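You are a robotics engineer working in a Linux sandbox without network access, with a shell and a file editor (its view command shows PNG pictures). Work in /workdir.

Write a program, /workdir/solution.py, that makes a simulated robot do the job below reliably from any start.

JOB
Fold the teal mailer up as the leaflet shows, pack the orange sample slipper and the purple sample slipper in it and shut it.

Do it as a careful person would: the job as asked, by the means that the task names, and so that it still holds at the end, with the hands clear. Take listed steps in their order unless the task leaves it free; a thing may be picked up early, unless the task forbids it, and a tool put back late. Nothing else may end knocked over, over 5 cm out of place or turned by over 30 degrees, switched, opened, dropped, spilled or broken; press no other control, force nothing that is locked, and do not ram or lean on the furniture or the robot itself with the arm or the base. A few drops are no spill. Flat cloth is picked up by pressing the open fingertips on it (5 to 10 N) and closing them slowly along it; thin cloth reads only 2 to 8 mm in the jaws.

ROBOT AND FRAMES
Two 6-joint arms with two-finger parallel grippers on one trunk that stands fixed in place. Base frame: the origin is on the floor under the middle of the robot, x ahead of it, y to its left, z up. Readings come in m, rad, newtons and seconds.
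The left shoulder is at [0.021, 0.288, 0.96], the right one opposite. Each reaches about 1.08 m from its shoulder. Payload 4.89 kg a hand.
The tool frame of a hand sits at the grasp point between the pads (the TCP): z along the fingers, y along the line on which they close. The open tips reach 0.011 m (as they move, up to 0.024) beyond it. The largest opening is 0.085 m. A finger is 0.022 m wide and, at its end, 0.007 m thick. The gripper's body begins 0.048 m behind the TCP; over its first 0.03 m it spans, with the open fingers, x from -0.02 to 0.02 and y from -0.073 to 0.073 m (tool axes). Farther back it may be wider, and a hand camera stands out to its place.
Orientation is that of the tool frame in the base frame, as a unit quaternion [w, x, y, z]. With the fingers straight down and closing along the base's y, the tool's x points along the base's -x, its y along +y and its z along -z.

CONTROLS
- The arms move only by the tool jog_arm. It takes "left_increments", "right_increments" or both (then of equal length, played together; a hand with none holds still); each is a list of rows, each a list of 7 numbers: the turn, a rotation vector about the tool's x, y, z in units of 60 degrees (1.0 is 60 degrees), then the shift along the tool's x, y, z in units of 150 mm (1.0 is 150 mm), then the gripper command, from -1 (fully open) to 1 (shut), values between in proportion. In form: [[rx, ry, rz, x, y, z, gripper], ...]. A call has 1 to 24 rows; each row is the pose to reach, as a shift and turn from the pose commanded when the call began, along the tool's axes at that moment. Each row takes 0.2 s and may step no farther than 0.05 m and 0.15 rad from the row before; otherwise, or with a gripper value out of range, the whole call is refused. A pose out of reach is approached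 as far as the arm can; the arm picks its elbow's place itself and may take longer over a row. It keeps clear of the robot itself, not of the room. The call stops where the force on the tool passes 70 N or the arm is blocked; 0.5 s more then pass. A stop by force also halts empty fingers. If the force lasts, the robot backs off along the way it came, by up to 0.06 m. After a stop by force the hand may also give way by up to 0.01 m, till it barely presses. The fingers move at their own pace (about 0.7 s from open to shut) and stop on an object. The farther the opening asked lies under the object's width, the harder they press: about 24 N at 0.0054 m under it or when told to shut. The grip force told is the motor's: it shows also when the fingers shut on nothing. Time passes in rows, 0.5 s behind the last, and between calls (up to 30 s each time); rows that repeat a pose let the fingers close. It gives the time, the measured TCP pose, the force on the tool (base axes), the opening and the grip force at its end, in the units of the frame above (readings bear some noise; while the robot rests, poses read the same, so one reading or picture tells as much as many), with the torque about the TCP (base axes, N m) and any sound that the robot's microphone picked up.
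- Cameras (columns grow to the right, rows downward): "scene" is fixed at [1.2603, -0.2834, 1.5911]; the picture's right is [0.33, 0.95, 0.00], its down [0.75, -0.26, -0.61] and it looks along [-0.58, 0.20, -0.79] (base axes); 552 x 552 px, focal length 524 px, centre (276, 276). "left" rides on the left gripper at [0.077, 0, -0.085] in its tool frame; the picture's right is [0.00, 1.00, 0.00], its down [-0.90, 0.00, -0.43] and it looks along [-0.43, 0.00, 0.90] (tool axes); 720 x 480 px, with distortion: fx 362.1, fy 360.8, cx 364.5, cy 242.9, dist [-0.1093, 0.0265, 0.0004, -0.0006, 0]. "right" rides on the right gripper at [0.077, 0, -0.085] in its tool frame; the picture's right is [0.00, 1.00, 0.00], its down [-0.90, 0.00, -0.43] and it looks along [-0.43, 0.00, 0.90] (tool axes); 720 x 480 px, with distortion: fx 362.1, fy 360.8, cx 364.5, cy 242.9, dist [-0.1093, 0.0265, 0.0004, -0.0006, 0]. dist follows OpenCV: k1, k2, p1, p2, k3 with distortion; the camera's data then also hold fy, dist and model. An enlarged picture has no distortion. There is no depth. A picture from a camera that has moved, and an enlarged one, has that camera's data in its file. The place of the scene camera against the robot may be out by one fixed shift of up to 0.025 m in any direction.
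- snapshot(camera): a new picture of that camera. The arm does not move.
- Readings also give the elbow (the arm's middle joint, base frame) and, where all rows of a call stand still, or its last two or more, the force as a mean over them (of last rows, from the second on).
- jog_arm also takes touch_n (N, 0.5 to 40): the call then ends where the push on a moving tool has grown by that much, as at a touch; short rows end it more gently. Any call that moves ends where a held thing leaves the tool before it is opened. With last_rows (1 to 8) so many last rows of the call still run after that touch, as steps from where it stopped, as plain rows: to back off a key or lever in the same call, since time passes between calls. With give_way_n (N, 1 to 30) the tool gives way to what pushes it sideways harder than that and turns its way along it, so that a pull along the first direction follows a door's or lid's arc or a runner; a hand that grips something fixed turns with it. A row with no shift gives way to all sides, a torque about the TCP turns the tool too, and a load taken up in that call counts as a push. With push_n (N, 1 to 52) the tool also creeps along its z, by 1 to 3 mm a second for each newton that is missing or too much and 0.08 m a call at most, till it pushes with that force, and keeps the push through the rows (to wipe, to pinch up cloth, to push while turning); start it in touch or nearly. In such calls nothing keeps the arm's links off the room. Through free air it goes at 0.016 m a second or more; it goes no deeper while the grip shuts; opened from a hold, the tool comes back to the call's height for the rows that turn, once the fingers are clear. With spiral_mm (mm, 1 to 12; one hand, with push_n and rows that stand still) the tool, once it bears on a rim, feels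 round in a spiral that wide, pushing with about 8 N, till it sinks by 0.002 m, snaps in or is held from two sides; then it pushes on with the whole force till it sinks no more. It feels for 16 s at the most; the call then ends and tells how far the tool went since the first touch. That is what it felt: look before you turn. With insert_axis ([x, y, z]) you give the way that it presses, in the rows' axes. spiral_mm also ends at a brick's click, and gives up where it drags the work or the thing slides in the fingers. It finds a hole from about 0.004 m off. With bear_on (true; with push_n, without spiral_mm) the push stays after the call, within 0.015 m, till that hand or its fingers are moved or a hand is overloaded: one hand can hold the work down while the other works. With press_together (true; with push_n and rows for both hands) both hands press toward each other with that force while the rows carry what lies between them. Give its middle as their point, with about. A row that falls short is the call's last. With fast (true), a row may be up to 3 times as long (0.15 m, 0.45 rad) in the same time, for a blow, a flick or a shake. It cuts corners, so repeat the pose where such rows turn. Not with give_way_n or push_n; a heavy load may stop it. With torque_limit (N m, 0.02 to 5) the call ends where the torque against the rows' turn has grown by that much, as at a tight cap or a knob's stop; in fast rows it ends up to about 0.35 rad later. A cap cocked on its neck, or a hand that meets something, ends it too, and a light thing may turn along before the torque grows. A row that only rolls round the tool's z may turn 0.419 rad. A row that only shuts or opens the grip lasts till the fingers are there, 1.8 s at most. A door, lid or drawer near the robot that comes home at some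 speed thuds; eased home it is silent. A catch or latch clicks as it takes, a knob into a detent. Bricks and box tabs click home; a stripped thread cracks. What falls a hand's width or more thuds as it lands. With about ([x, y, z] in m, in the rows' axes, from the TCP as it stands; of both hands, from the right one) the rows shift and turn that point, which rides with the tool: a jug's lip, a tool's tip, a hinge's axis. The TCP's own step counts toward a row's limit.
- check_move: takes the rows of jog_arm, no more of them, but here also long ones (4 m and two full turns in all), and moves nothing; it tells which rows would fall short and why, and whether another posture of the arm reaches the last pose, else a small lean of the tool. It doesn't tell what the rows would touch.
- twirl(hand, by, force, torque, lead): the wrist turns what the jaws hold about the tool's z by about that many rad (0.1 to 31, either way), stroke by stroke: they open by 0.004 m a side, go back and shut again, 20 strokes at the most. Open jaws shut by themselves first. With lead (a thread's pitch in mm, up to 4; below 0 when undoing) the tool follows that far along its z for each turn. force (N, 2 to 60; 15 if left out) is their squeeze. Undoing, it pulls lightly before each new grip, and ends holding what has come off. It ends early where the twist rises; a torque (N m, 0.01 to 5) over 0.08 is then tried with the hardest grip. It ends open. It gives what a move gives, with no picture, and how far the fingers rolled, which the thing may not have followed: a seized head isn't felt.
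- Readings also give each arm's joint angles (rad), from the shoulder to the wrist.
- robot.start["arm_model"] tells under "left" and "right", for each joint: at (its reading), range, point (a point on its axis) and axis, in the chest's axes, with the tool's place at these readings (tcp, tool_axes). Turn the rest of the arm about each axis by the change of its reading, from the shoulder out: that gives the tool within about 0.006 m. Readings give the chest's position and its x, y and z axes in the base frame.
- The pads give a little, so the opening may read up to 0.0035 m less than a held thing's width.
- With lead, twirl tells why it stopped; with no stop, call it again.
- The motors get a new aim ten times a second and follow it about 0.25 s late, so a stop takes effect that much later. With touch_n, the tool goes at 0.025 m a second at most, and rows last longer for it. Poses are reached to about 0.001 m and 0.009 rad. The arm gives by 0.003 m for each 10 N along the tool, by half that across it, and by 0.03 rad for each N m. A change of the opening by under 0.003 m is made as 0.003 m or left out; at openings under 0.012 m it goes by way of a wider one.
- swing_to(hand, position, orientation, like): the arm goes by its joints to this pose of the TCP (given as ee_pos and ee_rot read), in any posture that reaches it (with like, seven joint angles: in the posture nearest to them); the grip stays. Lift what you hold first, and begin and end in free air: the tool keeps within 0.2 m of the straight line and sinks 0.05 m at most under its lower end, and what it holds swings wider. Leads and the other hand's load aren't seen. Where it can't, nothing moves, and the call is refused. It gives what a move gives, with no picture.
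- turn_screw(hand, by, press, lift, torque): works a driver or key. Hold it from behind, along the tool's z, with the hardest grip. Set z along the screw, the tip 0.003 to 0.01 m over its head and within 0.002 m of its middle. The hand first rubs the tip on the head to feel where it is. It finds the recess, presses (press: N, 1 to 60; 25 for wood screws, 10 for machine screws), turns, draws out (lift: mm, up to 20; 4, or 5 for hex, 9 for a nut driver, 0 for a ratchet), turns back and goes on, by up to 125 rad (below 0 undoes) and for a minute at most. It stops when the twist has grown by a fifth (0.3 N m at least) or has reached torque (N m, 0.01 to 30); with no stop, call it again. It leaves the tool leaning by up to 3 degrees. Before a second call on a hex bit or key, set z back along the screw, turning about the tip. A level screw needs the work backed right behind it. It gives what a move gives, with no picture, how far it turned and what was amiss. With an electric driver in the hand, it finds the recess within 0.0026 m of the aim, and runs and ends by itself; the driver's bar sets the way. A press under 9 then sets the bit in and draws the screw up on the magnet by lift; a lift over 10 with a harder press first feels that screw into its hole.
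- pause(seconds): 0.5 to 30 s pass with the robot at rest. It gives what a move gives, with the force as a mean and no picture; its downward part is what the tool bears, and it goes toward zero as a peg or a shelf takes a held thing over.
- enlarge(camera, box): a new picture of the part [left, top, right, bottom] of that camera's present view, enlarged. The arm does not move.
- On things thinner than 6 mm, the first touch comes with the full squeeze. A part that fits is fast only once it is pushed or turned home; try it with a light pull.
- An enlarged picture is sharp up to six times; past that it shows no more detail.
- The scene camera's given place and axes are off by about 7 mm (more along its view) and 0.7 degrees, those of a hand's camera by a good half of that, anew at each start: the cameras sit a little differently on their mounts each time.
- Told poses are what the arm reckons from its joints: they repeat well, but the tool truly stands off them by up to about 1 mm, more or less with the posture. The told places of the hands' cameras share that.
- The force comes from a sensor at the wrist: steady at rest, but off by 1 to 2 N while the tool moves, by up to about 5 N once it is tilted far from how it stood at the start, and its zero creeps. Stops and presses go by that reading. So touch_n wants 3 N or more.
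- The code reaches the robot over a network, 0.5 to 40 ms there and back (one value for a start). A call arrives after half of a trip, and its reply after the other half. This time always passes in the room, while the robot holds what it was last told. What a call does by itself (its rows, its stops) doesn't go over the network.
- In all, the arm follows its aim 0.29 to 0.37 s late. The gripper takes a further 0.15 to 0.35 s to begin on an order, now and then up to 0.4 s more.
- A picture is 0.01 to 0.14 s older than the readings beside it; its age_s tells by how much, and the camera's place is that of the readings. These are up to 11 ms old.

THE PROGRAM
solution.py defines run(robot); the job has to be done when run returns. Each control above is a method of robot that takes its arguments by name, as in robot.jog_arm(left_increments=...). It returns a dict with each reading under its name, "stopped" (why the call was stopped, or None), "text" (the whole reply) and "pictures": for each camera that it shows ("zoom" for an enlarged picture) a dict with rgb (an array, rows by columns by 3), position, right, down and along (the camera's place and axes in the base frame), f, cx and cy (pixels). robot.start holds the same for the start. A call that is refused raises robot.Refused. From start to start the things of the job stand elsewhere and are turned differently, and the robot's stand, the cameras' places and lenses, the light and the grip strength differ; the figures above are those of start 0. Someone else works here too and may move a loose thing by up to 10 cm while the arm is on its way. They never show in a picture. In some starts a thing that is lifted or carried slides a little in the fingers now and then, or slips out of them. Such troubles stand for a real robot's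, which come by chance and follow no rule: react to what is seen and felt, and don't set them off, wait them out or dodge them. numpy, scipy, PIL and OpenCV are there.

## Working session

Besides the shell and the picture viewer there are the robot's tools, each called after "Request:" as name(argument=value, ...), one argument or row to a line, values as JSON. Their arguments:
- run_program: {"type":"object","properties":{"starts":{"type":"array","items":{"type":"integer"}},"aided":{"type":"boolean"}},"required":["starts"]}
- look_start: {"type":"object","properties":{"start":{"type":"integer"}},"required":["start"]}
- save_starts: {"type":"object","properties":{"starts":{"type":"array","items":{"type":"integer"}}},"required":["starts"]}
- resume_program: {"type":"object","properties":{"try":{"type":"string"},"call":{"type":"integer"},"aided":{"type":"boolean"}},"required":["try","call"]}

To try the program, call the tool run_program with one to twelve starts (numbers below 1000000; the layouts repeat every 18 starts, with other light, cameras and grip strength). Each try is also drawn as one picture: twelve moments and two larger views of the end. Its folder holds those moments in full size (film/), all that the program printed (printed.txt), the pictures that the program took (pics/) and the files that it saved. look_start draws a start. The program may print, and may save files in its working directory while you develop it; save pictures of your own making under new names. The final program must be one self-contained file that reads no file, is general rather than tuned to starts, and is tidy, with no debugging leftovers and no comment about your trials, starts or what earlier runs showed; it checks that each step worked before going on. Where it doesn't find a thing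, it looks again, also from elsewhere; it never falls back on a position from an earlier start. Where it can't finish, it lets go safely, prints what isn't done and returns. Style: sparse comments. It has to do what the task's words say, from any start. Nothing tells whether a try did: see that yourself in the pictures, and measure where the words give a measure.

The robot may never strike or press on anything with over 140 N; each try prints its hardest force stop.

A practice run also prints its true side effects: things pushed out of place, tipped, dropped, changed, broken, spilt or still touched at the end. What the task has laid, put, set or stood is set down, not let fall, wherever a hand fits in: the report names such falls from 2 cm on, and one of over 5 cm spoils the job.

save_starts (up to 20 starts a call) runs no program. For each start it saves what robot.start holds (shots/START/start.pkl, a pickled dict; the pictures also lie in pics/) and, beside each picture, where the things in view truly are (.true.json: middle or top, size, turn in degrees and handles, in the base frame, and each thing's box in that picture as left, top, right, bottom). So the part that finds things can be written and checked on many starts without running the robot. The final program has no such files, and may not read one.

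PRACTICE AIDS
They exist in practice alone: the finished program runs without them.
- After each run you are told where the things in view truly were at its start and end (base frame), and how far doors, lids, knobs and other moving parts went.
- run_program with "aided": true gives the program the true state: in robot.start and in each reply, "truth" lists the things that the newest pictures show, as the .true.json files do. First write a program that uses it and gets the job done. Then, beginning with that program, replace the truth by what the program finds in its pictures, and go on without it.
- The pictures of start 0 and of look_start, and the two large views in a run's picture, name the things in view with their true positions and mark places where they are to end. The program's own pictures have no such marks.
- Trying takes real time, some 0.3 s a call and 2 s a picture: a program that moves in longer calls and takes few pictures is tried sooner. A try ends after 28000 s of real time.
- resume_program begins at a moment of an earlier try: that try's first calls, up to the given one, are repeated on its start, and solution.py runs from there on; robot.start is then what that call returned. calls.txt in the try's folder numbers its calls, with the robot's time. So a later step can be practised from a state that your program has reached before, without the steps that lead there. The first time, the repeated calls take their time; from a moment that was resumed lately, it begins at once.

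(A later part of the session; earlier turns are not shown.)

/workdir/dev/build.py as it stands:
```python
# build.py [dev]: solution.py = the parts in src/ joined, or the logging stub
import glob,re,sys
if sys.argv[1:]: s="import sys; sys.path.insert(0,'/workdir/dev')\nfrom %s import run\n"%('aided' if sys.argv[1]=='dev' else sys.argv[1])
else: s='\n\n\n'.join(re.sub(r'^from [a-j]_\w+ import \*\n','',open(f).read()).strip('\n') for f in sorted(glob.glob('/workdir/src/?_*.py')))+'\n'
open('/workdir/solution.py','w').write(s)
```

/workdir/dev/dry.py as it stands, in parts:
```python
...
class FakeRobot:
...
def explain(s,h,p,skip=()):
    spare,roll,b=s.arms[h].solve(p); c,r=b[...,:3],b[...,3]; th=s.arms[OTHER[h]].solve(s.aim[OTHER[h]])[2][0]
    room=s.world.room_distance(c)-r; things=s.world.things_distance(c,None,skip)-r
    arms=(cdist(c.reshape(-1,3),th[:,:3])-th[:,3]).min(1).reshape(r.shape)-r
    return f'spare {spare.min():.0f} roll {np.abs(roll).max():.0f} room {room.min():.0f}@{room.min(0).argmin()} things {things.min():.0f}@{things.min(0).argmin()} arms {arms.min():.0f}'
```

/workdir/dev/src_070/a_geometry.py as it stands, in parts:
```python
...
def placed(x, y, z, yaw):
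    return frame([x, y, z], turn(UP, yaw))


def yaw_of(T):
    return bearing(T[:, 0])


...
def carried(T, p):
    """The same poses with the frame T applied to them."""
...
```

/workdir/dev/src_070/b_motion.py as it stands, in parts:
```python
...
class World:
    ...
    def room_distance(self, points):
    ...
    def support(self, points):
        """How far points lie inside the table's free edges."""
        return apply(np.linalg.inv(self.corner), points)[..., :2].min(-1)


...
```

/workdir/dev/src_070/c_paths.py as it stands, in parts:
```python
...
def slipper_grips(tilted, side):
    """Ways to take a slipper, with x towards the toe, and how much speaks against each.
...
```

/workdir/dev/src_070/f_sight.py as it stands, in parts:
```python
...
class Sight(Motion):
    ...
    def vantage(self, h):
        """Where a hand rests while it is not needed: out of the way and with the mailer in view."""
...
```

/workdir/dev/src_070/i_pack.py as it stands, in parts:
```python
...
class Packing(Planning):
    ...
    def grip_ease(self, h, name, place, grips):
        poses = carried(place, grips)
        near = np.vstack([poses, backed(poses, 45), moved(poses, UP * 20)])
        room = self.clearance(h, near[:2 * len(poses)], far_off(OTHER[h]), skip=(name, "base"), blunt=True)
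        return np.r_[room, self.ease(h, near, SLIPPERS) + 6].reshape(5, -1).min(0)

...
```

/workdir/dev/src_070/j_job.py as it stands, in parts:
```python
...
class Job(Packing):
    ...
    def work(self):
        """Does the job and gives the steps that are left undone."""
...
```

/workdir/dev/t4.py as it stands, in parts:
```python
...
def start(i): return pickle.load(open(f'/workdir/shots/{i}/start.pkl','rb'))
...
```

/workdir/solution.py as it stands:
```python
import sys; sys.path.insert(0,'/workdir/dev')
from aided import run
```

```bash
cd /workdir && cat src/h_plan.py src/i_pack.py
```

```text
from g_steps import *


BULGES = sorted(grid(*[(-1, -0.5, 0, 0.5, 1)] * 2).reshape(-1, 2), key=length)


def between(A, B, count=14, bulge=(0, 0), pace=1.0, long_turn=False):
    """Places on the way from A to B, with the way bent by the bulge and the turn made early or late."""
    turned = wrap(yaw_of(B) - yaw_of(A))
    turned -= 360 * np.sign(turned) * long_turn
    return [placed(*(A[:3, 3] + (B - A)[:3, 3] * s + np.r_[bulge, 0] * sin(180 * s)), yaw_of(A) + turned * s ** pace)
            for s in np.linspace(0, 1, count)]


def tasks():
    """For each fold: poses of the working hand, taken to be the right one, and a pose of the holding hand."""
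    middle = pose([-20, -10, 5], 225, 15, 180)
    aside = pose([-152, -15, 8], 225, 25, 180)
    return {
        "front": (np.vstack([front_edge(1).path(55)[::2], front_path([12, 60, 170])]), pose([0, 28, 5], 135, 22, 90)),
        "lift back": (back_edge(1).path(85)[::2], moved(middle, [50, 0, 0])),
        "back": (back_path([32, 70, 110, 170]), aside),
        "ears": (np.vstack([ear_path(1)[[0, 3, 5, 8, 12, 19]], ear_path(-1)[::6]]), middle),
        "stand": (upright_path()[::6], aside),
        "side": (side_work()[::4], middle),
        "wing": (wing_path()[::6], WALL_TOP),
        "shut": (np.vstack([tuck_path(0)[::11], shutting_path(0)[[0, 2, 4, 9, 13]]]), BACKSTOP),
    }


class Planning(Folding):
    """Chooses where on the table the work is done, and by which hand."""

    TASKS = tasks()

    def ease_of(self, task, h, places):
        eases, balls = [], []
        for hand, path in zip((h, OTHER[h]), self.TASKS[task]):
            poses = np.vstack([carried(B, mirrored(path, SIGN[h])) for B in places])
            eases.append(self.ease(hand, poses, SLIPPERS).reshape(len(places), -1).min(1))
            balls.append(self.arms[hand].solve(poses)[2].reshape(len(places), -1, 4))
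        gaps = [gap_between(*pair) + {"shut": -5, "wing": 12}.get(task, 45) for pair in zip(*balls)]
        return np.minimum.reduce(eases + [gaps, self.world.support(poses[:, :3]) - 25])

    def lie_of(self, places, folds, avoid=()):
        """How much room the mailer has in each of these places, and how well its base lies on the table."""
        outline, base = card_outline(folds), np.c_[PANELS["base"][3], np.zeros(4)]
        points = np.array([apply(B, outline) for B in places])
        others = [name for name in SLIPPERS if name not in avoid]
        room = np.minimum(self.world.room_distance(points) - 15, self.world.slipper_distance(points, others))
        return room.min(1), self.world.support(np.array([apply(B, base) for B in places])).min(1)

    def discomfort(self, places, todo, start):
        """Adds up how far each of these folds, made by the better of its hands, falls short of easy."""
        total = np.array(start, float)
        for task, hands in todo:
            k = np.flatnonzero(total < total.min() + 120)
            ease = np.max([self.ease_of(task, h, [places[i] for i in k]) for h in hands], 0)
            total[np.setdiff1d(np.arange(len(total)), k)] = np.inf
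            total[k] += (22 - ease).clip(0) ** 2 / 25
        return total

    def working_place(self, todo, avoid):
        folds = {**self.world.folds, "front": 90}
        places = [placed(*apply(self.world.corner, [u, v, 0])[:2], self.world.table, yaw)
                  for u in range(150, 421, 25) for v in range(120, 421, 25) for yaw in range(-130, -59, 10)]
        room, support = self.lie_of(places, folds, avoid)
        places = [B for B, r, s in zip(places, room, support) if r > 15 and s > 15]
        if not places:
            raise Trouble("there is no free place on the table to work in")
        awkward = [length(B[:2, 3] - [520, 0]) / 25 + abs(wrap(yaw_of(B) + 90 - bearing(B[:2, 3]) / 2)) / 4
                   for B in places]
        return places[np.argmin(self.discomfort(places, todo, awkward))]

    def way_to_carry(self, start, goal, avoid):
        """The hand, its grip on the front wall and the places through which it takes the mailer."""
        folds, best = {**self.world.folds, "front": 90}, (-np.inf,)
        ends = [np.minimum(found.min(), cap) for found, cap in zip(self.lie_of([start, goal], folds, avoid), (12, 0))]
        for stops in (between(start, goal, 14, 100 * bulge, pace) for bulge in BULGES for pace in (1, 0.7, 1.5)):
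            lie = min(found.min() - end for found, end in zip(self.lie_of(stops, folds, avoid), ends))
            if lie > best[0]:
                for h in HANDS:
                    for grip in (pose([0, -HALF_Y, 36], camera) for camera in (0, 180)):
                        ease = self.ease(h, [carried(B, grip) for B in stops], SLIPPERS).min() - 10
                        best = max(best, (min(lie, ease), ease, h, grip, stops), key=lambda found: found[:2])
            if best[0] > -1:
                break
        return best[0], best[2:]

    def front_place(self, goal, avoid):
        """Where the blank has to be slid for the front wall's fold, and the way on from there."""
        box, shifts = self.world.box, grid(np.arange(-330, 61, 30), np.arange(-300, 391, 30), [0]).reshape(-1, 3)
        places = [frame(shift) @ box for shift in shifts]
        room, support = self.lie_of(places, self.world.folds, avoid)
        least = min(self.lie_of([box], self.world.folds, avoid)[0][0], 12) - 1
        places = [B for B, r, s in zip(places, room, support) if r > least and s > -15]
        score = np.minimum(self.ease_of("front", "right", places), 20) - [length((B - box)[:3, 3]) / 30 for B in places]
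        best = (-np.inf,)
        for i in np.argsort(-score)[:15]:
            if score[i] <= best[0]:
                break
            sliding = self.lie_of(between(box, places[i], 8), self.world.folds, avoid)[0].min() - least
            carrying, way = self.way_to_carry(places[i], goal, avoid)
            best = max(best, (score[i] + min(sliding, carrying + 1, 0), places[i], way), key=lambda found: found[0])
        return best[1:]

    def way_to_drag(self, goal):
        fingers = [(h, pose([0, 58, CARD], camera)) for h in HANDS for camera in range(0, 360, 90)]
        stops = between(self.world.box, goal, 5)
        return max(fingers, key=lambda f: self.ease(f[0], [carried(B, f[1]) for B in stops]).min())

    def working_space(self, place, todo):
        """Balls that cover the hands at work on a mailer in this place."""
        balls = [self.arms[hand].solve(carried(place, mirrored(path, SIGN[h])))[2].reshape(-1, 4)
                 for task, hands in todo for h in hands for hand, path in zip((h, OTHER[h]), self.TASKS[task])]
        return np.vstack(balls)

    def free_places(self, name, balls):
        """Places for a slipper that keep clear of these balls, of the other things and of the table's edges."""
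        world, places, room = self.world, [], []
        rim = grid(np.linspace(-1, 1, 5), (-1, 1), [0]).reshape(-1, 3) * [*SLIPPER_HALF, 0]
        balls = balls[balls[:, 2] - balls[:, 3] < world.table + 80]
        for u, v, yaw in grid(np.arange(50, 720, 30), np.arange(50, 720, 30), np.arange(0, 180, 45)).reshape(-1, 3):
            T = world.corner @ placed(u, v, world.table - world.corner[2, 3], yaw)
            places.append(T)
            room.append((slipper_gap(T, balls[:, :3]) - balls[:, 3]).min() - 10)
        points = np.array([apply(T, rim) for T in places])
        room = np.minimum.reduce([room, world.support(points).min(1) - 5, world.room_distance(points).min(1) - 25,
                                  world.slipper_distance(points, (name,)).min(1) - 30]).clip(None, 15)
        return [T for T, r in zip(places, room) if r >= room.max() - 3]
from h_plan import *


SLOTS = ((16, 32), (12, -29))
FOOTBED = grid(np.linspace(-55, 55, 5), (-13, 13), [15]).reshape(-1, 3)
HEIGHTS = ((20, 42), (62,))
STRAYS = (np.eye(4), placed(10, 12, 0, 5), placed(0, -12, 0, -5))
GATES = [[(0, -130)], [(195, -26)], [(-195, -26)]] + [
    [(sx * 195, -26), (sx * x, 5), (sx * x, 135)] for x in (240, 270) for sx in (1, -1)]


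def squeezed(grip):
    """A grip with the opening that holds the soft slipper firmly but does not squash it out of the fingers."""
    return moved(grip, width=np.interp(grip[6], [30, 60, 64, 82], [9, 32, 32, 37]))


def released(grip):
    return moved(grip, width=np.maximum(grip[..., 6] - 12, 26))


def far_off(h):
    return pose([200, -SIGN[h] * 800, 1400], 180)


class Packing(Planning):
    """Moves the slippers."""

    def __init__(self, robot):
        super().__init__(robot)
        self.dead_ends, self.retaken = [], []

    def grip_ease(self, h, name, place, grips):
        poses = carried(place, grips)
        near = np.vstack([poses, backed(poses, 45), moved(poses, UP * 20)])
        room = self.clearance(h, near[:2 * len(poses)], far_off(OTHER[h]), skip=(name, "base"), blunt=True)
        return np.r_[room, self.ease(h, near, SLIPPERS) + 6].reshape(5, -1).min(0)

    def ways_out(self, place, height, stay):
        """Ways from a place to where a slipper hangs free: at this height, or over the mailer if it stays there."""
        box, level = self.world.box, self.world.table
        x, y, z = (np.linalg.inv(box) @ place)[:3, 3]

        def at(xy, rise):
            return placed(*apply(box, [*xy, 0])[:2], level + rise, yaw_of(place))

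        if not self.world.at_mailer(place):
            return [[at((x, y), max(height, z + 18))]]
        high = max(85, z + 18)
        overs = [[frame(UP * (high - z)) @ place, at((x, -26), high)]]
        if is_level(place) and self.world.slipper_distance(apply(box, [0, -26, 25])) > 10:
            overs.insert(0, [at((x, y), 50), at((0, -23), 50), at((0, -26), high)])
        return overs if stay else [over + [at(gate[0], high)] + [at(xy, height) for xy in gate]
                                   for over in overs for gate in GATES]

    def way_to_bring(self, name, h, grip, start, goal, height):
        """The hand's way with a slipper, low and over the table, and apart from that its way into the mailer."""
        world, arm, alone = self.world, self.arms[h], {"other": far_off(OTHER[h]), "skip": (name,)}
        least = min(45, *world.support([start[:3, 3], goal[:3, 3]]) - 5)

        def poses(places):
            return np.array([carried(T, grip) for T in places])

        def free(places):
            middles = np.array([T[:3, 3] for T in places])
            return (world.support(middles).min() > least and arm.solve(poses(places))[0].min() > 0
                    and self.clearance(h, poses(places), **alone)[1:].min(initial=0) > -3
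                    and self.slack(h, poses(places), 10, **alone) >= 0)

        stay = world.at_mailer(start) and world.at_mailer(goal)
        if stay and is_level(start):
            places = [frame(UP * 18) @ T for T in (start, goal)]
            if free(places):
                return poses(places), poses(places[1:])
        outs, backs = (list(filter(free, self.ways_out(T, height, stay))) for T in (start, goal))
        for bulge, pace, out, back in itertools.product(BULGES[:13], (1.5, 0.6), outs, backs):
            places = between(out[-1], back[-1], 12, 160 * bulge, pace)
            if np.abs(np.diff(arm.solve(poses(places))[1])).max() > 180:
                places = between(out[-1], back[-1], 12, 160 * bulge, pace, True)
            if free(places):
                return poses(out[:-1] + places), poses(back[::-1])
        return None

    @contextlib.contextmanager
    def loaded(self, h, grip):
        (tcp, R), arm = tcp_of(grip), self.arms[h]
        arm.load = np.c_[(FOOTBED - tcp) @ R, np.full(len(FOOTBED), 15)]
        yield
        arm.load = arm.load[:0]

    def best_move(self, name, start, goals, heights):
        """The hand, grip, goal and way with which a slipper is best taken from its start to one of these goals."""
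        grips, costs = slipper_grips(not is_level(start), on_side(start))
        start, options = footing(start), []
        for h in HANDS:
            taking = np.minimum(self.grip_ease(h, name, start, grips), 10)
            for goal, turned in itertools.product(goals, (False, True)):
                k = np.flatnonzero((taking > 1) & ((grips[:, 5] > 135) == turned))
                if len(k):
                    ease = np.minimum(taking[k], self.grip_ease(h, name, goal, released(grips[k])))
                    score = np.where(ease > 1, 30 + ease - costs[k], 0)
                    options.append((score.max(), h, grips[k[score.argmax()]], goal))
        options.sort(key=lambda option: -option[0])
        for height, (score, h, grip, goal) in itertools.product(heights, options):
            with self.loaded(h, squeezed(grip)):
                legs = score > 0 and self.way_to_bring(name, h, squeezed(grip), start, goal, height)
            if legs:
                return h, grip, goal, legs
        return None

    def reach(self, name, h, grip):
        """Brings the fingers to a slipper, after a close look at it."""
        start = self.world.slippers[name]
        self.travel(h, backed(carried(footing(start), grip), 50), (name,))
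        found = self.find_slipper(name, self.views(start[None, :3, 3]))
        if found is not None:
            self.world.slippers[name] = found
        if found is None or apart(found, start) > 40 or on_side(found) != on_side(start):
            raise Trouble("the slipper has been moved")
        grip = carried(footing(found), grip)
        self.go(h, backed(grip, 50), backed(grip, 12), step=12)
        self.go(h, grip, step=6, touch_n=12)

    def take(self, name, h, grip):
        self.reach(name, h, grip)
        self.shift(h, width=squeezed(grip)[6], rest=4, loose=True)
        if not self.holding(h):
            raise Trouble("the slipper is not in the fingers")
        self.shift(h, UP * 18, step=12)

    def shove(self, name):
        """Opens the jaws between a slipper's strap and the mailer's wall, if that makes room for a grip."""
        start = self.world.slippers[name]
        way = (start - self.world.box)[:3, 3] @ start[:3, 0] + 22
        ease = {h: self.grip_ease(h, name, start, SHOVES).clip(None, 4) for h in HANDS}
        h = max(HANDS, key=lambda h: ease[h].max())
        if way < 5 or not is_level(start) or ease[h].max() < -2:
            return False
        finger = SHOVES[ease[h].argmax()]
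        self.give_room(h, carried(start, [finger, backed(finger, 60)]))
        self.reach(name, h, finger)
        across = tool_axes(self.aim[h])[:, 1]
        spread = across * 41 / (across @ start[:3, 0])
        self.shift(h, spread / 2 - way * start[:3, 0], length(spread), step=3, rest=3, loose=True)
        self.world.slippers[name] = start @ placed(3 - way, 0, 0, 0)
        self.go(h, backed(self.aim[h], 45), step=20, loose=True)
        return True

    def set_down(self, h, level):
        """Lowers the hand until the slipper bears on something."""
        self.shift(h, UP * (level - self.aim[h][2]), step=5, touch_n=4)
        if self.aim[h][2] > level + 12:
            self.shift(h, UP * (level - self.aim[h][2]), step=5, touch_n=8)

    def move_slipper(self, name, h, grip, goal, legs):
        self.give_room(h, np.vstack([backed(legs[0][0], 60), *legs]))
        self.take(name, h, grip)
        start = self.world.slippers.pop(name)
        try:
            self.go(h, legs[0], step=25, degrees=6, rest=1)
            if len(legs[1]) > 1:
                self.confirm()
                self.go(h, legs[1])
        finally:
            if self.holding(h):
                self.set_down(h, goal[2, 3] + grip[2])
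        self.world.slippers[name] = brought(start, goal)
        self.shift(h, width=self.width(h) + 10, rest=3, loose=True)
        self.shift(h, UP * 6, released(grip)[6], rest=2, loose=True)
        self.go(h, backed(self.aim[h], 45), step=20, loose=True)

    def move_aside(self, name, balls, heights, onwards=()):
        """A move to the nearest free place; with goals given, to one from which the slipper can go on to them."""
        start = self.world.slippers[name]
        places = sorted(self.free_places(name, balls), key=lambda T: length((T - start)[:3, 3]))
        places = [T for T in places if min(length((T[:3, 3] - arm.base)[:2]) for arm in self.arms.values()) < 800]
        for place, yaw in itertools.product(places[:40:3] + places[40::7][:40], (0, 180)):
            goal = place @ placed(0, 0, 0, yaw)
            move = all(apart(goal, T) > 40 for T in self.dead_ends) and self.best_move(name, start, [goal], heights)
            if move and (not onwards or all(self.best_move(name, brought(start, goal @ off), onwards, heights)
                                            for off in STRAYS)):
                return move
        return None

    def set_aside(self, name, balls):
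        move = self.move_aside(name, balls, HEIGHTS[0]) or self.move_aside(name, balls, HEIGHTS[1])
        if not move:
            raise Trouble(f"the {name} slipper cannot be set aside")
        self.move_slipper(name, *move)

    def stowed(self, name):
        """A slipper that lies in the way of the lid or of the other one is laid anew, as far as that can be done."""
        world = self.world
        leaves_room = abs(world.in_box(name)[:, 1].mean()) > 21 or all(map(world.packed, SLIPPERS))
        return world.packed(name) and (world.clear_of_lid(name) and leaves_room or self.retaken.count(name) >= 4)

    def pack(self, name):
        """Takes a slipper to its place in the mailer, or else to where it can be gripped anew."""
        world, start = self.world, self.world.slippers[name]
        taken = [world.in_box(other)[:, 1].mean() for other in SLIPPERS if other != name and world.packed(other)]
        slots = [SLOTS[int(taken[0] > 0)]] if taken else SLOTS if world.packed(name) or on_side(start) else SLOTS[:1]
        goals = [world.box @ placed(-x * cos(yaw), y, CARD + 0.5, yaw) for x, y in slots for yaw in (0, 180)]
        card = apply(world.box, card_outline(world.folds))
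        if world.packed(name):
            goals = [min(goals, key=lambda T: apart(T, start))]
            self.retaken.append(name)
            if not self.best_move(name, start, goals, HEIGHTS[0]) and self.shove(name):
                return None
        for heights in HEIGHTS:
            move = self.best_move(name, start, goals, heights)
            if not move:
                self.dead_ends.append(start)
                move = self.move_aside(name, np.c_[card, np.full(len(card), 45)], heights, goals)
            if move:
                return self.move_slipper(name, *move)
        raise Trouble(f"the {name} slipper cannot be reached")
```

```bash
cd /workdir && cat src/j_job.py; cat dev/dry2.py dev/dry.py; grep -l FAIL /tmp/mc/* | while read f; do echo $f; cat $f; done
```

```text
from i_pack import *


FOLDS = ([(task, (h,)) for task in ("ears", "side", "wing") for h in HANDS]
         + [(task, HANDS) for task in ("lift back", "back", "stand", "shut")])
FRONT_UP = {"front": 90, "left front ear": -45, "right front ear": -45}


def swept(places, folds):
    """Balls that cover the mailer's edges in these places."""
    points = np.vstack([apply(B, card_outline(folds)) for B in places])
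    return np.c_[points, np.full(len(points), 10)]


class Job(Packing):
    """Takes the leaflet's steps one by one, and looks after each move whether it has done what it should."""

    def __init__(self, robot):
        super().__init__(robot)
        self.todo, self.place, self.first_place, self.space = FOLDS, None, None, None

    def attempt(self, what, action):
        try:
            action()
            return True
        except (Trouble, self.robot.Refused) as trouble:
            print(f"{what}: {trouble}")
            self.come_free()
            return False

    def step(self, what, done, action, tries=5):
        for _ in range(tries):
            if done():
                return True
            self.attempt(what, action)
            if not any(self.attempt("looking", self.look) for _ in range(3)):
                return False
        return done()

    def come_free(self):
        """Loosens both hands from what they touch and draws them back a little."""
        for h in self.highest_first():
            if self.aim[h][2] < self.world.table + 280:
                with contextlib.suppress(Trouble, self.robot.Refused):
                    if self.width(h) > 1.5:
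                        self.shift(h, width=min(self.width(h) + 22, 85), rest=3, loose=True)
                    self.go(h, backed(np.r_[self.measured(h)[:3] + UP * 4, self.aim[h][3:]], 25), step=10, loose=True)
                    self.adopt(h)

    def far_slippers(self):
        return [name for name, T in self.world.slippers.items() if length(T[:2, 3]) > 780]

    def clear_away(self, balls, names=SLIPPERS, gap=-5):
        """Sets aside a slipper that lies among these balls, and tells whether there was one."""
        for name in names:
            room = slipper_gap(self.world.slippers[name], balls[:, :3]) - balls[:, 3]
            if room.min() < gap and not self.world.packed(name):
                self.set_aside(name, np.vstack([balls, self.space]))
                return True
        return False

    def lay_out(self):
        """Decides where the front wall is folded and where all the rest."""
        self.place = self.working_place(FOLDS, self.far_slippers())
        self.first_place, (_, _, stops) = self.front_place(self.place, self.far_slippers())
        self.space = np.vstack([swept(between(self.world.box, self.first_place, 6), {}), swept(stops, FRONT_UP),
                                self.working_space(self.first_place, [("front", ("right",))]),
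                                self.working_space(self.place, FOLDS)])

    def begin(self):
        """Makes room, slides the blank within reach or folds its front wall, whichever is next."""
        if self.place is None or apart(self.first_place, self.world.box) > 25:
            self.lay_out()
        if self.clear_away(self.space, sorted(set(SLIPPERS) - set(self.far_slippers())), 0):
            return
        if apart(self.first_place, self.world.box) > 25:
            self.drag(*self.way_to_drag(self.first_place), self.first_place)
        elif not self.clear_away(self.working_space(self.world.box, [("front", ("right",))])):
            self.fold_front("right")

    def take_to(self, place):
        h, grip, stops = self.way_to_carry(self.world.box, place, SLIPPERS)[1]
        if not self.clear_away(swept(stops, self.world.folds), gap=-12):
            self.carry(h, grip, stops)

    def fold(self, task, hands, action):
        """Makes one fold, or first moves the mailer or a slipper if it cannot be made as they lie."""
        self.todo = [entry for entry in self.todo if entry != (task, hands)]
        self.space = np.vstack([self.working_space(self.world.box, self.todo + [(task, hands)]),
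                                swept([self.world.box], self.world.folds)])
        ease, h = max((min(self.ease_of(task, h, [self.world.box])[0], 25), h) for h in hands)
        place = self.working_place([(task, hands)] * 6 + self.todo, SLIPPERS) if ease < 0 else self.world.box
        if apart(place, self.world.box) > 15:
            self.take_to(place)
        elif not self.clear_away(self.working_space(place, [(task, (h,))])):
            action(h)

    def raise_back(self):
        if LID_END.state(self.world.folds)[0] < 20:
            self.fold("lift back", HANDS, self.lift_back)
        else:
            self.fold("back", HANDS, self.fold_back)

    def fold_side(self, h):
        folds = self.world.folds
        if min(folds["front"], folds["back"]) < 86 and folds[OTHER[h] + " wall"] < 10:
            self.attempt("standing the walls upright", lambda: self.stand_walls(h))
        super().fold_side(h)

    def pack_next(self):
        self.pack(next(name for name in SLIPPERS if not self.stowed(name)))

    def steps(self):
        world = self.world

        def folding(what, creases, angle, task, hands, action):
            return (what, lambda: min(world.folds[name] for name in creases) > angle,
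                    lambda: self.fold(task, hands, action))

        yield "feeling for the table", lambda: self.calibration is None, self.feel_table
        yield "folding the front wall", lambda: world.folds["front"] > 84, self.begin, 11
        yield "turning the mailer", lambda: apart(self.place, world.box) < 25, lambda: self.take_to(self.place)
        yield "folding the back wall", lambda: world.folds["back"] > 85, self.raise_back, 8
        for h in HANDS:
            ears = [h + " front ear", h + " back ear"]
            yield folding(f"folding the {h} ears", ears, 78, "ears", (h,), self.fold_ears)
        yield folding("standing the walls upright", ["front", "back"], 85, "stand", HANDS, self.stand_walls)
        for h in HANDS:
            side = [h + " wall", h + " strip", h + " inner"]
            yield folding(f"folding the {h} side", side, 80, "side", (h,), self.fold_side)
        yield "packing the slippers", lambda: all(map(self.stowed, SLIPPERS)), self.pack_next, 16
        for h in HANDS:
            yield folding(f"folding the {h} wing", [h + " wing"], 83, "wing", (h,), self.fold_wing)
        yield folding("shutting the lid", ["lid"], 85, "shut", HANDS, self.shut_lid)

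    def work(self):
        """Does the job and gives the steps that are left undone."""
        steps = list(self.steps())
        if any(self.attempt("finding the things", lambda: self.survey(lookout)) for lookout in LOOKOUTS):
            while steps and self.step(*steps[0]):
                steps.pop(0)
        return [what for what, *_ in steps]


def run(robot):
    undone = Job(robot).work()
    print("Not done: " + ", ".join(undone) if undone else "The mailer is folded, packed and shut.")
# kinematic dry run of the whole job: dry2.py [layouts]
from dry import *
from j_job import *
import time,traceback
CORN=pickle.load(open('/workdir/dev/corners.pkl','rb'))
class Dry(Job):
    def who(s): return '<'.join([f.function for f in inspect.stack(0)[2:12] if f.function not in ('play','go','shift','nudge','<lambda>','step','work','<module>','withdraw_both','look','route')][:2])
    def play(s,paths,step=40,degrees=7.5,rest=0,loose=False,**o):
        rows=s.rows(paths,step,degrees); s.calls+=-(-len(next(iter(rows.values())))//24); s.t+=0.2*(len(next(iter(rows.values())))+rest)+0.5
        for h,r in rows.items():
            spare,roll,b=s.arms[h].solve(r); c,rad=b[...,:3],b[...,3]
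            m={'spare':spare.min()-5,'roll':173-np.abs(roll).max(),'room':(s.world.room_distance(c)-rad).min()-12,'arms':gap_between(b,s.arms[OTHER[h]].solve(s.aim[OTHER[h]])[2])-4}
            w=s.who()
            if 'slipper' not in w and 'reach' not in w and 'shove' not in w: m['slipper']=(s.world.slipper_distance(c)-rad).min()+3
            for k,v in m.items():
                if v<0: s.notes[f'{w} {h[0]} {k}']=min(round(v),s.notes.get(f'{w} {h[0]} {k}',0))
            s.aim[h]=r[-1]
    def measured(s,h): return s.aim[h].copy() if hasattr(s,'aim') else super().measured(h)
    def width(s,h): return {0:3,32:35,37:42}.get(s.aim[h][6],s.aim[h][6]) if hasattr(s,'aim') else 85
    def press(s,h,p,force): s.travel(h,moved(p,UP*8)); s.go(h,p)
    def bite(s,h,touch,normal,force): s.travel(h,moved(touch,normal*7+UP*9)); s.go(h,touch); s.f=force+1; s.n=normal@s.world.box[:3,:3]; return None
    def felt(s,h,zero): return s.n*s.f*1.2+UP*s.f*0.6 if zero is None else UP*30
    def best_hold(s,*a):
        p,r=super().best_hold(*a)
        if r<3: s.notes['HOLD '+s.who()]=round(r)
        return p,r
    def view(s,*a): s.pics+=1
    def masked(s,v): return []
    def look(s,*a): s.withdraw_both(); s.views()
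    def find_slipper(s,name,v): return s.world.slippers[name]
    def roll_side(s,h): super().roll_side(h); s.clicks=2
    def confirm(s,*a): pass
    def holding(s,h): return True
    def come_free(s): traceback.print_exc(limit=-4); raise SystemError
    def survey(s,l):
        T=truths(s.i); W=s.world; W.box=true_box(T); W.leaflet=true_leaflet(T['mailer leaflet']); W.corner=CORN[s.i].copy(); W.corner[2,3]=739.5
        W.slippers={c:true_slipper(T[c+' sample slipper']) for c in SLIPPERS}; s.B0=W.box
        s.W=W.corner; W.corner=None; s.play,p=(lambda P,**k:s.aim.update({h:P[h][-1] for h in P})),s.play; s.overview(*l); W.corner=s.W; del s.play; s.round_trip()
    def carry(s,h,grip,stops): s.moves.append(f'C{h[0]}>{stops[-1][0,3]:.0f},{stops[-1][1,3]:.0f},{yaw_of(stops[-1]):.0f}'); super().carry(h,grip,stops)
    def move_slipper(s,name,h,grip,goal,legs):
        s.moves.append(f'{name[0]}{h[0]}({grip[0]:.0f},{length(grip[3:5]):.0f})>{goal[0,3]:.0f},{goal[1,3]:.0f}^{legs[0][5,2]-s.world.table-grip[2]:.0f}'); super().move_slipper(name,h,grip,goal,legs)
if __name__=='__main__':
  for i in [int(a) for a in sys.argv[1:]] or range(18):
    R=FakeRobot(i); R.Refused=KeyError; b=Dry(R); b.i=i; b.calls=b.t=b.pics=0; b.notes={}; b.moves=[]; t=time.time()
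    try: print(*b.work()[:1],end="")
    except SystemError: pass
    except Trouble: traceback.print_exc(limit=-4)
    f=lambda B: f'({B[0,3]:.0f},{B[1,3]:.0f},{yaw_of(B):.0f})'
    print(i,f(b.B0),*[f(getattr(b,k)) for k in ('first_place',) if hasattr(b,k)],*b.moves,f'calls {b.calls} pics {b.pics} t {b.t:.0f} cpu {time.time()-t:.0f}',b.notes,flush=True)
from t4 import *
class FakeRobot:
    def __init__(s,i): s.start=start(i)
def explain(s,h,p,skip=()):
    spare,roll,b=s.arms[h].solve(p); c,r=b[...,:3],b[...,3]; th=s.arms[OTHER[h]].solve(s.aim[OTHER[h]])[2][0]
    room=s.world.room_distance(c)-r; things=s.world.things_distance(c,None,skip)-r
    arms=(cdist(c.reshape(-1,3),th[:,:3])-th[:,3]).min(1).reshape(r.shape)-r
    return f'spare {spare.min():.0f} roll {np.abs(roll).max():.0f} room {room.min():.0f}@{room.min(0).argmin()} things {things.min():.0f}@{things.min(0).argmin()} arms {arms.min():.0f}'
/tmp/mc/2_1.txt
looking: no free way for the left hand
looking: no free way for the left hand
looking: no free way for the left hand
FAIL 2 1 ['folding the front wall'] or(31,9)>702,93^20 TROUBLE TROUBLE TROUBLE cpu 7 
/tmp/mc/3_1.txt
looking: no free way for the left hand
looking: no free way for the left hand
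looking: no free way for the left hand
FAIL 3 1 ['folding the front wall'] or(31,13)>710,75^20 TROUBLE TROUBLE TROUBLE cpu 6 
/tmp/mc/4_5.txt
packing the slippers: the purple slipper cannot be reached
packing the slippers: the purple slipper cannot be reached
packing the slippers: the purple slipper cannot be reached
packing the slippers: the purple slipper cannot be reached
packing the slippers: the purple slipper cannot be reached
packing the slippers: the purple slipper cannot be reached
packing the slippers: the purple slipper cannot be reached
packing the slippers: the purple slipper cannot be reached
packing the slippers: the purple slipper cannot be reached
packing the slippers: the purple slipper cannot be reached
packing the slippers: the purple slipper cannot be reached
packing the slippers: the purple slipper cannot be reached
packing the slippers: the purple slipper cannot be reached
packing the slippers: the purple slipper cannot be reached
packing the slippers: the purple slipper cannot be reached
FAIL 4 5 ['packing the slippers'] ol(31,8)>356,9^20 Cl>502,12,-90 ol(31,22)>533,2^20 TROUBLE TROUBLE TROUBLE TROUBLE TROUBLE TROUBLE TROUBLE TROUBLE TROUBLE TROUBLE TROUBLE TROUBLE TROUBLE TROUBLE TROUBLE cpu 310 
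/tmp/mc/6_1.txt
looking: no free way for the left hand
looking: no free way for the left hand
looking: no free way for the left hand
FAIL 6 1 ['folding the front wall'] or(31,13)>702,59^20 TROUBLE TROUBLE TROUBLE cpu 6 
/tmp/mc/7_8.txt
folding the front wall: the orange slipper cannot be set aside
folding the front wall: the orange slipper cannot be set aside
folding the front wall: the orange slipper cannot be set aside
folding the front wall: the orange slipper cannot be set aside
folding the front wall: the orange slipper cannot be set aside
folding the front wall: the orange slipper cannot be set aside
folding the front wall: the orange slipper cannot be set aside
folding the front wall: the orange slipper cannot be set aside
folding the front wall: the orange slipper cannot be set aside
FAIL 7 8 ['folding the front wall'] TROUBLE TROUBLE TROUBLE TROUBLE TROUBLE TROUBLE TROUBLE TROUBLE TROUBLE or(31,8)>735,-602^20 cpu 30 
```

```bash
cd /workdir && python3 dev/build.py && cd dev && cat > t19.py <<'E'
# t19.py SEED LAYOUT: stop at first trouble, pickle state
from t18 import *
class Stop(Exception): pass
class J(Jit):
    def come_free(s):
        traceback.print_exc(limit=-5); raise Stop
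def state(seed,i):
    R=FakeRobot(i); R.Refused=KeyError; b=J(R); b.i=i; b.calls=b.t=b.pics=0; b.notes={}; b.moves=[]; b.rng=np.random.default_rng(seed*100+i)
    try: b.work()
    except Stop: pass
    return b
if __name__=='__main__':
    np.set_printoptions(precision=1,suppress=True,linewidth=150)
    b=state(*map(int,sys.argv[1:3])); print(b.moves)
    for h in HANDS:
        print(h,b.aim[h],explain(b,h,b.aim[h])); v=b.vantage(h); print(' vantage',v,explain(b,h,v))
    W=b.world; print('box',W.box[:3,3],yaw_of(W.box)); 
    for n,T in W.slippers.items(): print(n,T[:3,3],yaw_of(T), W.support(T[:3,3]), W.room_distance(T[:3,3]))
    print('leaflet',W.leaflet[:3,3],yaw_of(W.leaflet),'corner',W.corner[:3,3],yaw_of(W.corner))
E
python3 t19.py 2 1; python3 t19.py 7 8; python3 t19.py 4 5
```

```text
looking: no free way for the left hand
['or(31,9)>702,93^20']
left [ 400.   330.  1079.5    0.     0.   180.    85. ] spare 124 roll 8 room 82@63 things 152@63 arms 240
 vantage [ 616.1 -310.1 1110.8   -9.2   26.4  109.2   85. ] spare 39 roll 27 room 82@63 things 152@63 arms 36
right [728.  120.1 807.7   2.8   9.  130.7  52. ] spare 22 roll 82 room 33@41 things 22@10 arms 240
 vantage [ 491.5 -517.  1110.8  -27.7   -4.2  188.7   85. ] spare 106 roll 49 room 76@64 things 152@63 arms 295
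box [ 662.4 -500.6  739.5] -52.69900837630285
purple [ 932.  -678.   739.5] -116.00000000000001 291.74175395394514 350.31287848565364
orange [702.   94.7 739.5] 44.685062134053815 48.44788054054294 85.20142936818752
leaflet [ 842.  -179.   739.5] -46.71757744758929 corner [ 199.5 -273.3  739.5] -49.32169923567411
folding the front wall: the orange slipper cannot be set aside
[]
left [ 400.   330.  1079.5    0.     0.   180.    85. ] spare 124 roll 8 room 82@63 things 152@63 arms 328
 vantage [ 636.1 -142.3 1110.8  -12.8   24.9  117.2   85. ] spare 140 roll 30 room 82@63 things 152@63 arms 178
right [ 550.4 -388.4 1110.8  -25.5  -11.6  204.4   85. ] spare 155 roll 44 room 82@63 things 152@63 arms 328
 vantage [ 550.4 -388.4 1110.8  -25.5  -11.6 -155.6   85. ] spare 155 roll 44 room 82@63 things 152@63 arms 328
box [ 708.7 -324.9  739.5] -43.69524799390495
orange [427.  -60.  739.5] -117.0 95.07239656218746 247.0
purple [ 908.  -556.   739.5] 46.99999999999999 213.38439867579737 430.0667603284632
leaflet [880.   14.5 739.5] -47.804921392310035 corner [249.2 -81.7 739.5] -50.988589789980765
packing the slippers: the purple slipper cannot be reached
['ol(31,8)>356,9^20', 'Cl>502,12,-90', 'ol(31,22)>533,2^20']
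left [ 416.1  174.7 1110.8  -15.6   23.2  124.    85. ] spare 97 roll 50 room 82@63 things 152@63 arms 255
 vantage [ 416.8  173.8 1110.8  -15.6   23.2  123.9   85. ] spare 98 roll 50 room 82@63 things 152@63 arms 255
right [ 422.1 -145.5 1110.8  -14.7  -23.8  238.3   85. ] spare 118 roll 48 room 82@63 things 152@63 arms 255
 vantage [ 423.2 -143.9 1110.8  -14.7  -23.8 -121.6   85. ] spare 120 roll 47 room 82@63 things 152@63 arms 254
box [502.2  17.3 739.5] -90.71747933470876
purple [1035.    71.   739.5] -84.0 201.8093619237675 343.4453834097027
orange [535.2   0.  743. ] 92.57632273197883 109.04593559043265 355.23269189412974
leaflet [747.9 410.4 739.5] -1.2950341634090992 corner [271.5 -97.6 739.5] -2.5086791192129545Traceback (most recent call last):
  File "/workdir/dev/t18.py", line 9, in look
    r=s.rng; W=s.world; s.withdraw_both()
                        ~~~~~~~~~~~~~~~^^
  File "/workdir/src/f_sight.py", line 53, in withdraw_both
    self.withdraw(h)
    ~~~~~~~~~~~~~^^^
  File "/workdir/src/f_sight.py", line 36, in withdraw
    self.travel(h, goal)
    ~~~~~~~~~~~^^^^^^^^^
  File "/workdir/src/b_motion.py", line 241, in travel
    self.go(h, self.route(h, goal, skip), rest=1)
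               ~~~~~~~~~~^^^^^^^^^^^^^^^
  File "/workdir/src/b_motion.py", line 236, in route
    raise Trouble(f"no free way for the {h} hand")
a_geometry.Trouble: no free way for the left hand
Traceback (most recent call last):
  File "/workdir/src/j_job.py", line 24, in attempt
    action()
    ~~~~~~^^
  File "/workdir/src/j_job.py", line 74, in begin
    if self.clear_away(self.space, sorted(set(SLIPPERS) - set(self.far_slippers())), 0):
       ~~~~~~~~~~~~~~~^^^^^^^^^^^^^^^^^^^^^^^^^^^^^^^^^^^^^^^^^^^^^^^^^^^^^^^^^^^^^^^^^
  File "/workdir/src/j_job.py", line 58, in clear_away
    self.set_aside(name, np.vstack([balls, self.space]))
    ~~~~~~~~~~~~~~^^^^^^^^^^^^^^^^^^^^^^^^^^^^^^^^^^^^^^
  File "/workdir/src/i_pack.py", line 187, in set_aside
    raise Trouble(f"the {name} slipper cannot be set aside")
a_geometry.Trouble: the orange slipper cannot be set aside
Traceback (most recent call last):
  File "/workdir/src/j_job.py", line 24, in attempt
    action()
    ~~~~~~^^
  File "/workdir/src/j_job.py", line 111, in pack_next
    self.pack(next(name for name in SLIPPERS if not self.stowed(name)))
    ~~~~~~~~~^^^^^^^^^^^^^^^^^^^^^^^^^^^^^^^^^^^^^^^^^^^^^^^^^^^^^^^^^^
  File "/workdir/src/i_pack.py", line 215, in pack
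    raise Trouble(f"the {name} slipper cannot be reached")
a_geometry.Trouble: the purple slipper cannot be reached
```

```bash
cd /workdir && grep -n "def slipper_grips" -A48 src/c_paths.py; cd dev && cat > t20.py <<'E'
from t19 import *
np.set_printoptions(precision=1,suppress=True,linewidth=150)
b=state(4,5); W=b.world; name='purple'; start=W.slippers[name]
grips,costs=slipper_grips(False,False)
for h in HANDS:
    e=b.grip_ease(h,name,start,grips); k=np.argsort(-e)[:6]
    for j in k: print(h,grips[j],e[j].round(1),explain(b,h,carried(start,grips[j]),(name,)))
E
python3 t20.py 2>/dev/null; cat /tmp/mc/*_5.txt | grep -v "^packing"; ./d.sh 5
```

```text
187:def slipper_grips(tilted, side):
188-    """Ways to take a slipper, with x towards the toe, and how much speaks against each.
189-    Only a grip along the strap fits into the mailer. One across the sole turns the slipper square by itself."""
190-    grips, straps = [], [(17, 8, 64, 0)] + [(14, 0, 60, 12)] * tilted
191-    for lean, camera in itertools.product((-56, -48, *range(-40, 41, 5), 48, 56), (0, 180)):
192-        if side:
193-            grips += [[-20, -11 * side, 34, lean, roll * side, camera, 30, abs(lean) / 5 + abs(roll - 8) / 2]
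194-                      for roll in (-4, 8, 20)]
195-            continue
196-        for z, pitch, width, cost in straps:
197-            grips.append([31, 0, z + 9 * abs(sin(lean)), pitch, lean, camera + 90, width, cost + abs(lean) / 10])
198-        sole = np.r_[0, 0, 3 + 11 * abs(sin(lean)), lean, 0, camera, 82]
199-        for (x, cost), twist in itertools.product(((-20, 4), (-42, 5), (25, 6)), (0, -18, 18)):
200-            if lean % 10 != 5:
201-                grips.append([*carried(placed(x, 0, 0, twist), sole), cost + abs(lean) / 10 + abs(twist) / 4])
202-    return np.array(grips)[:, :7], np.array(grips)[:, 7]
packing the slippers: the purple slipper cannot be reached
left [-20.    0.   11.2 -45.7 -14.8 198.   82. ] 0.3 spare 3 roll 55 room 19@57 things 2@39 arms 336
left [-20.    0.   11.2 -45.7 -14.8  18.   82. ] 0.3 spare 3 roll 125 room 19@57 things 4@4 arms 336
left [-42.    0.   10.1 -38.  -12.4 198.   82. ] -0.4 spare 2 roll 58 room 35@57 things 4@10 arms 333
left [-42.    0.   10.1 -38.  -12.4  18.   82. ] -0.4 spare 2 roll 122 room 35@57 things 4@4 arms 333
left [ 31.    0.   24.5   8.  -56.  270.   64. ] -3.9 spare -2 roll 13 room 61@45 things -2@39 arms 253
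left [ 31.    0.   24.5   8.  -56.   90.   64. ] -3.9 spare -2 roll 167 room 61@45 things 8@52 arms 253
right [ 31.    0.   24.5   8.  -56.  270.   64. ] -1.5 spare 2 roll 11 room 71@45 things -2@39 arms 265
right [ 31.    0.   24.5   8.  -56.   90.   64. ] -3.4 spare 2 roll 169 room 71@45 things 12@4 arms 265
right [ 31.    0.   23.7   8.  -48.   90.   64. ] -4.1 spare -2 roll 168 room 67@45 things 12@4 arms 273
right [ 31.    0.   23.7   8.  -48.  270.   64. ] -4.1 spare -2 roll 12 room 67@45 things 12@26 arms 273
right [ 31.    0.   22.8   8.  -40.  270.   64. ] -15.1 spare -13 roll 12 room 74@45 things 12@26 arms 265
right [ 31.    0.   22.8   8.  -40.   90.   64. ] -15.1 spare -13 roll 168 room 74@45 things 12@4 arms 265
ok 1 5  ol(31,8)>349,7^20 Cl>519,18,-90 [purple[-53.  52.]] ol(31,22)>555,35^20 pl(31,22)>493,32^20 cpu 11 
ok 2 5  ol(31,8)>348,10^20 [box[33. 44.]] Cl>517,22,-90 ol(31,22)>548,34^20 pl(-20,48)>767,73^20 pl(31,8)>488,31^20 cpu 14 {'reach<take l spare': -2}
ok 3 5  ol(31,8)>361,22^20 [purple[-22. -49.]] Cl>506,26,-90 ol(31,22)>540,13^20 pr(31,36)>782,79^20 pl(31,8)>481,41^20 cpu 13 
FAIL 4 5 ['packing the slippers'] ol(31,8)>356,9^20 Cl>502,12,-90 ol(31,22)>533,2^20 TROUBLE TROUBLE TROUBLE TROUBLE TROUBLE TROUBLE TROUBLE TROUBLE TROUBLE TROUBLE TROUBLE TROUBLE TROUBLE TROUBLE TROUBLE cpu 310 
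ok 5 5  ol(31,8)>360,19^20 Cl>505,22,-90 ol(31,22)>540,3^20 pl(-20,48)>813,161^20 pl(31,8)>480,7^20 cpu 22 {'reach<take l spare': -2}
ok 6 5  ol(31,8)>361,17^20 [box[-35.  48.]] Cl>507,17,-90 ol(31,22)>534,-1^20 pl(-20,48)>785,122^20 pl(31,8)>471,27^20 cpu 13 {'reach<take l spare': -2}
ok 7 5  ol(31,8)>359,22^20 Cl>504,25,-90 ol(31,22)>523,3^20 pl(-20,48)>811,164^20 pl(31,8)>464,35^20 cpu 20 {'reach<take l spare': -2, 'set_down<move_slipper l room': -1, 'move_slipper<move_slipper l room': -1}
5 (745,20,-24) (745,20,-24) ol(31,8)>384,26^20 Cl>524,27,-90 ol(31,22)>556,43^20 pl(-20,48)>807,135^20 pl(31,8)>495,39^20 calls 294 pics 70 t 618 cpu 12 {'reach<take l spare': -2}
```

```bash
cd /workdir/dev && cat > t20.py <<'E'
from t19 import *
np.set_printoptions(precision=1,suppress=True,linewidth=150)
b=state(4,5); W=b.world; name='purple'; start=W.slippers[name]
print(np.degrees(b.robot.start['arm_model']['left']['range']))
h='left'
for x in (-20,-31,-42):
  for tw in (18,24):
    for lean in (-40,-44,-48,-52,-56):
        g=carried(placed(x,0,0,tw),np.r_[0,0,3+11*abs(sin(lean)),lean,0,180,82])
        print(x,tw,lean,b.grip_ease(h,name,start,g[None]).round(1),explain(b,h,carried(start,g),(name,)))
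for h in HANDS:
  for y in (0,-6):
    for lean in (-48,-52,-56,-62):
      for cam in (90,270):
        g=np.r_[31,y,17+9*abs(sin(lean)),8,lean,cam,64]
        print(h,y,lean,cam,b.grip_ease(h,name,start,g[None]).round(1),explain(b,h,carried(start,g),(name,)))
E
python3 t20.py 2>/dev/null
```

```text
packing the slippers: the purple slipper cannot be reached
[[-170.  170.]
 [ -95.  112.]
 [   0.    0.]
 [   2.  164.]
 [ -66.  273.]
 [-170.  170.]
 [-175.  175.]]
-20 18 -40 [-7.4] spare -5 roll 57 room 52@57 things 4@10 arms 334
-20 18 -44 [-2.3] spare -0 roll 56 room 35@57 things 4@10 arms 343
-20 18 -48 [0.3] spare 3 roll 55 room 19@57 things 2@39 arms 336
-20 18 -52 [-18.3] spare 6 roll 53 room 3@57 things -7@39 arms 340
-20 18 -56 [-36.8] spare 6 roll 51 room -14@57 things -16@39 arms 347
-20 24 -40 [3.] spare 5 roll 49 room 55@57 things 4@10 arms 313
-20 24 -44 [8.4] spare 10 roll 48 room 39@57 things 4@10 arms 314
-20 24 -48 [1.9] spare 14 roll 47 room 23@57 things 2@39 arms 318
-20 24 -52 [-13.4] spare 17 roll 45 room 7@57 things -7@39 arms 324
-20 24 -56 [-31.7] spare 17 roll 43 room -9@57 things -16@39 arms 332
-31 18 -40 [-3.8] spare -2 roll 57 room 43@57 things 4@10 arms 339
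-31 18 -44 [1.2] spare 3 roll 57 room 27@57 things 4@10 arms 333
-31 18 -48 [-7.8] spare 7 roll 55 room 11@57 things 2@39 arms 335
-31 18 -52 [-26.3] spare 9 roll 54 room -6@57 things -7@39 arms 340
-31 18 -56 [-44.8] spare 10 roll 52 room -22@57 things -16@39 arms 347
-31 24 -40 [6.6] spare 9 roll 50 room 47@57 things 4@10 arms 313
-31 24 -44 [10.9] spare 14 roll 49 room 31@57 things 4@10 arms 316
-31 24 -48 [-3.1] spare 18 roll 48 room 14@57 things 2@39 arms 321
-31 24 -52 [-21.6] spare 20 roll 46 room -2@57 things -7@39 arms 327
-31 24 -56 [-39.9] spare 21 roll 44 room -18@57 things -16@39 arms 334
-42 18 -40 [-0.4] spare 2 roll 58 room 35@57 things 4@10 arms 333
-42 18 -44 [2.8] spare 7 roll 57 room 19@57 things 4@10 arms 332
-42 18 -48 [-15.8] spare 10 roll 56 room 2@57 things 2@39 arms 336
-42 18 -52 [-34.3] spare 13 roll 55 room -14@57 things -7@39 arms 341
-42 18 -56 [-52.7] spare 13 roll 53 room -30@57 things -16@39 arms 349
-42 24 -40 [10.2] spare 12 roll 51 room 38@57 things 4@10 arms 315
-42 24 -44 [7.2] spare 18 roll 50 room 22@57 things 4@10 arms 318
-42 24 -48 [-11.3] spare 22 roll 49 room 6@57 things 2@39 arms 323
-42 24 -52 [-29.7] spare 24 roll 47 room -10@57 things -7@39 arms 330
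-42 24 -56 [-48.] spare 24 roll 45 room -26@57 things -16@39 arms 337
left 0 -48 90 [-7.2] spare -5 roll 164 room 69@45 things 12@4 arms 242
left 0 -48 270 [-7.2] spare -5 roll 16 room 69@45 things 12@26 arms 242
left 0 -52 90 [-4.6] spare -3 roll 166 room 65@45 things 12@4 arms 247
left 0 -52 270 [-4.6] spare -3 roll 14 room 65@45 things 8@39 arms 247
left 0 -56 90 [-3.9] spare -2 roll 167 room 61@45 things 8@52 arms 253
left 0 -56 270 [-3.9] spare -2 roll 13 room 61@45 things -2@39 arms 253
left 0 -62 90 [-10.8] spare -4 roll 170 room 54@46 things 1@60 arms 263
left 0 -62 270 [-15.9] spare -4 roll 10 room 54@46 things -16@39 arms 263
left -6 -48 90 [-2.1] spare -0 roll 164 room 69@45 things 12@4 arms 241
left -6 -48 270 [-2.1] spare -0 roll 16 room 69@45 things 12@26 arms 241
left -6 -52 90 [0.4] spare 2 roll 165 room 77@45 things 12@52 arms 226
left -6 -52 270 [0.4] spare 2 roll 15 room 77@45 things 8@39 arms 226
left -6 -56 90 [1.1] spare 3 roll 167 room 75@45 things 8@52 arms 228
left -6 -56 270 [-1.5] spare 3 roll 13 room 75@45 things -2@39 arms 228
left -6 -62 90 [-13.2] spare 1 roll 170 room 61@45 things 1@60 arms 251
left -6 -62 270 [-15.9] spare 1 roll 10 room 61@45 things -16@39 arms 251
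right 0 -48 90 [-4.1] spare -2 roll 168 room 67@45 things 12@4 arms 273
right 0 -48 270 [-4.1] spare -2 roll 12 room 67@45 things 12@26 arms 273
right 0 -52 90 [-2.3] spare 1 roll 169 room 71@45 things 12@4 arms 266
right 0 -52 270 [-1.1] spare 1 roll 11 room 71@45 things 8@39 arms 266
right 0 -56 90 [-3.4] spare 2 roll 169 room 71@45 things 12@4 arms 265
right 0 -56 270 [-1.5] spare 2 roll 11 room 71@45 things -2@39 arms 265
right 0 -62 90 [-5.6] spare 1 roll 170 room 60@45 things -4@60 arms 281
right 0 -62 270 [-15.9] spare 1 roll 10 room 60@45 things -16@39 arms 281
right -6 -48 90 [-1.1] spare 4 roll 168 room 82@63 things 12@4 arms 251
right -6 -48 270 [1.5] spare 4 roll 12 room 82@63 things 12@26 arms 251
right -6 -52 90 [-2.1] spare 7 roll 169 room 82@63 things 12@4 arms 248
right -6 -52 270 [4.5] spare 7 roll 11 room 82@63 things 8@39 arms 248
right -6 -56 90 [-3.3] spare 8 roll 169 room 82@45 things 12@4 arms 249
right -6 -56 270 [-1.5] spare 8 roll 11 room 82@45 things -2@39 arms 249
right -6 -62 90 [-5.5] spare 6 roll 170 room 74@45 things -4@60 arms 260
right -6 -62 270 [-15.9] spare 6 roll 10 room 74@45 things -16@39 arms 260
```

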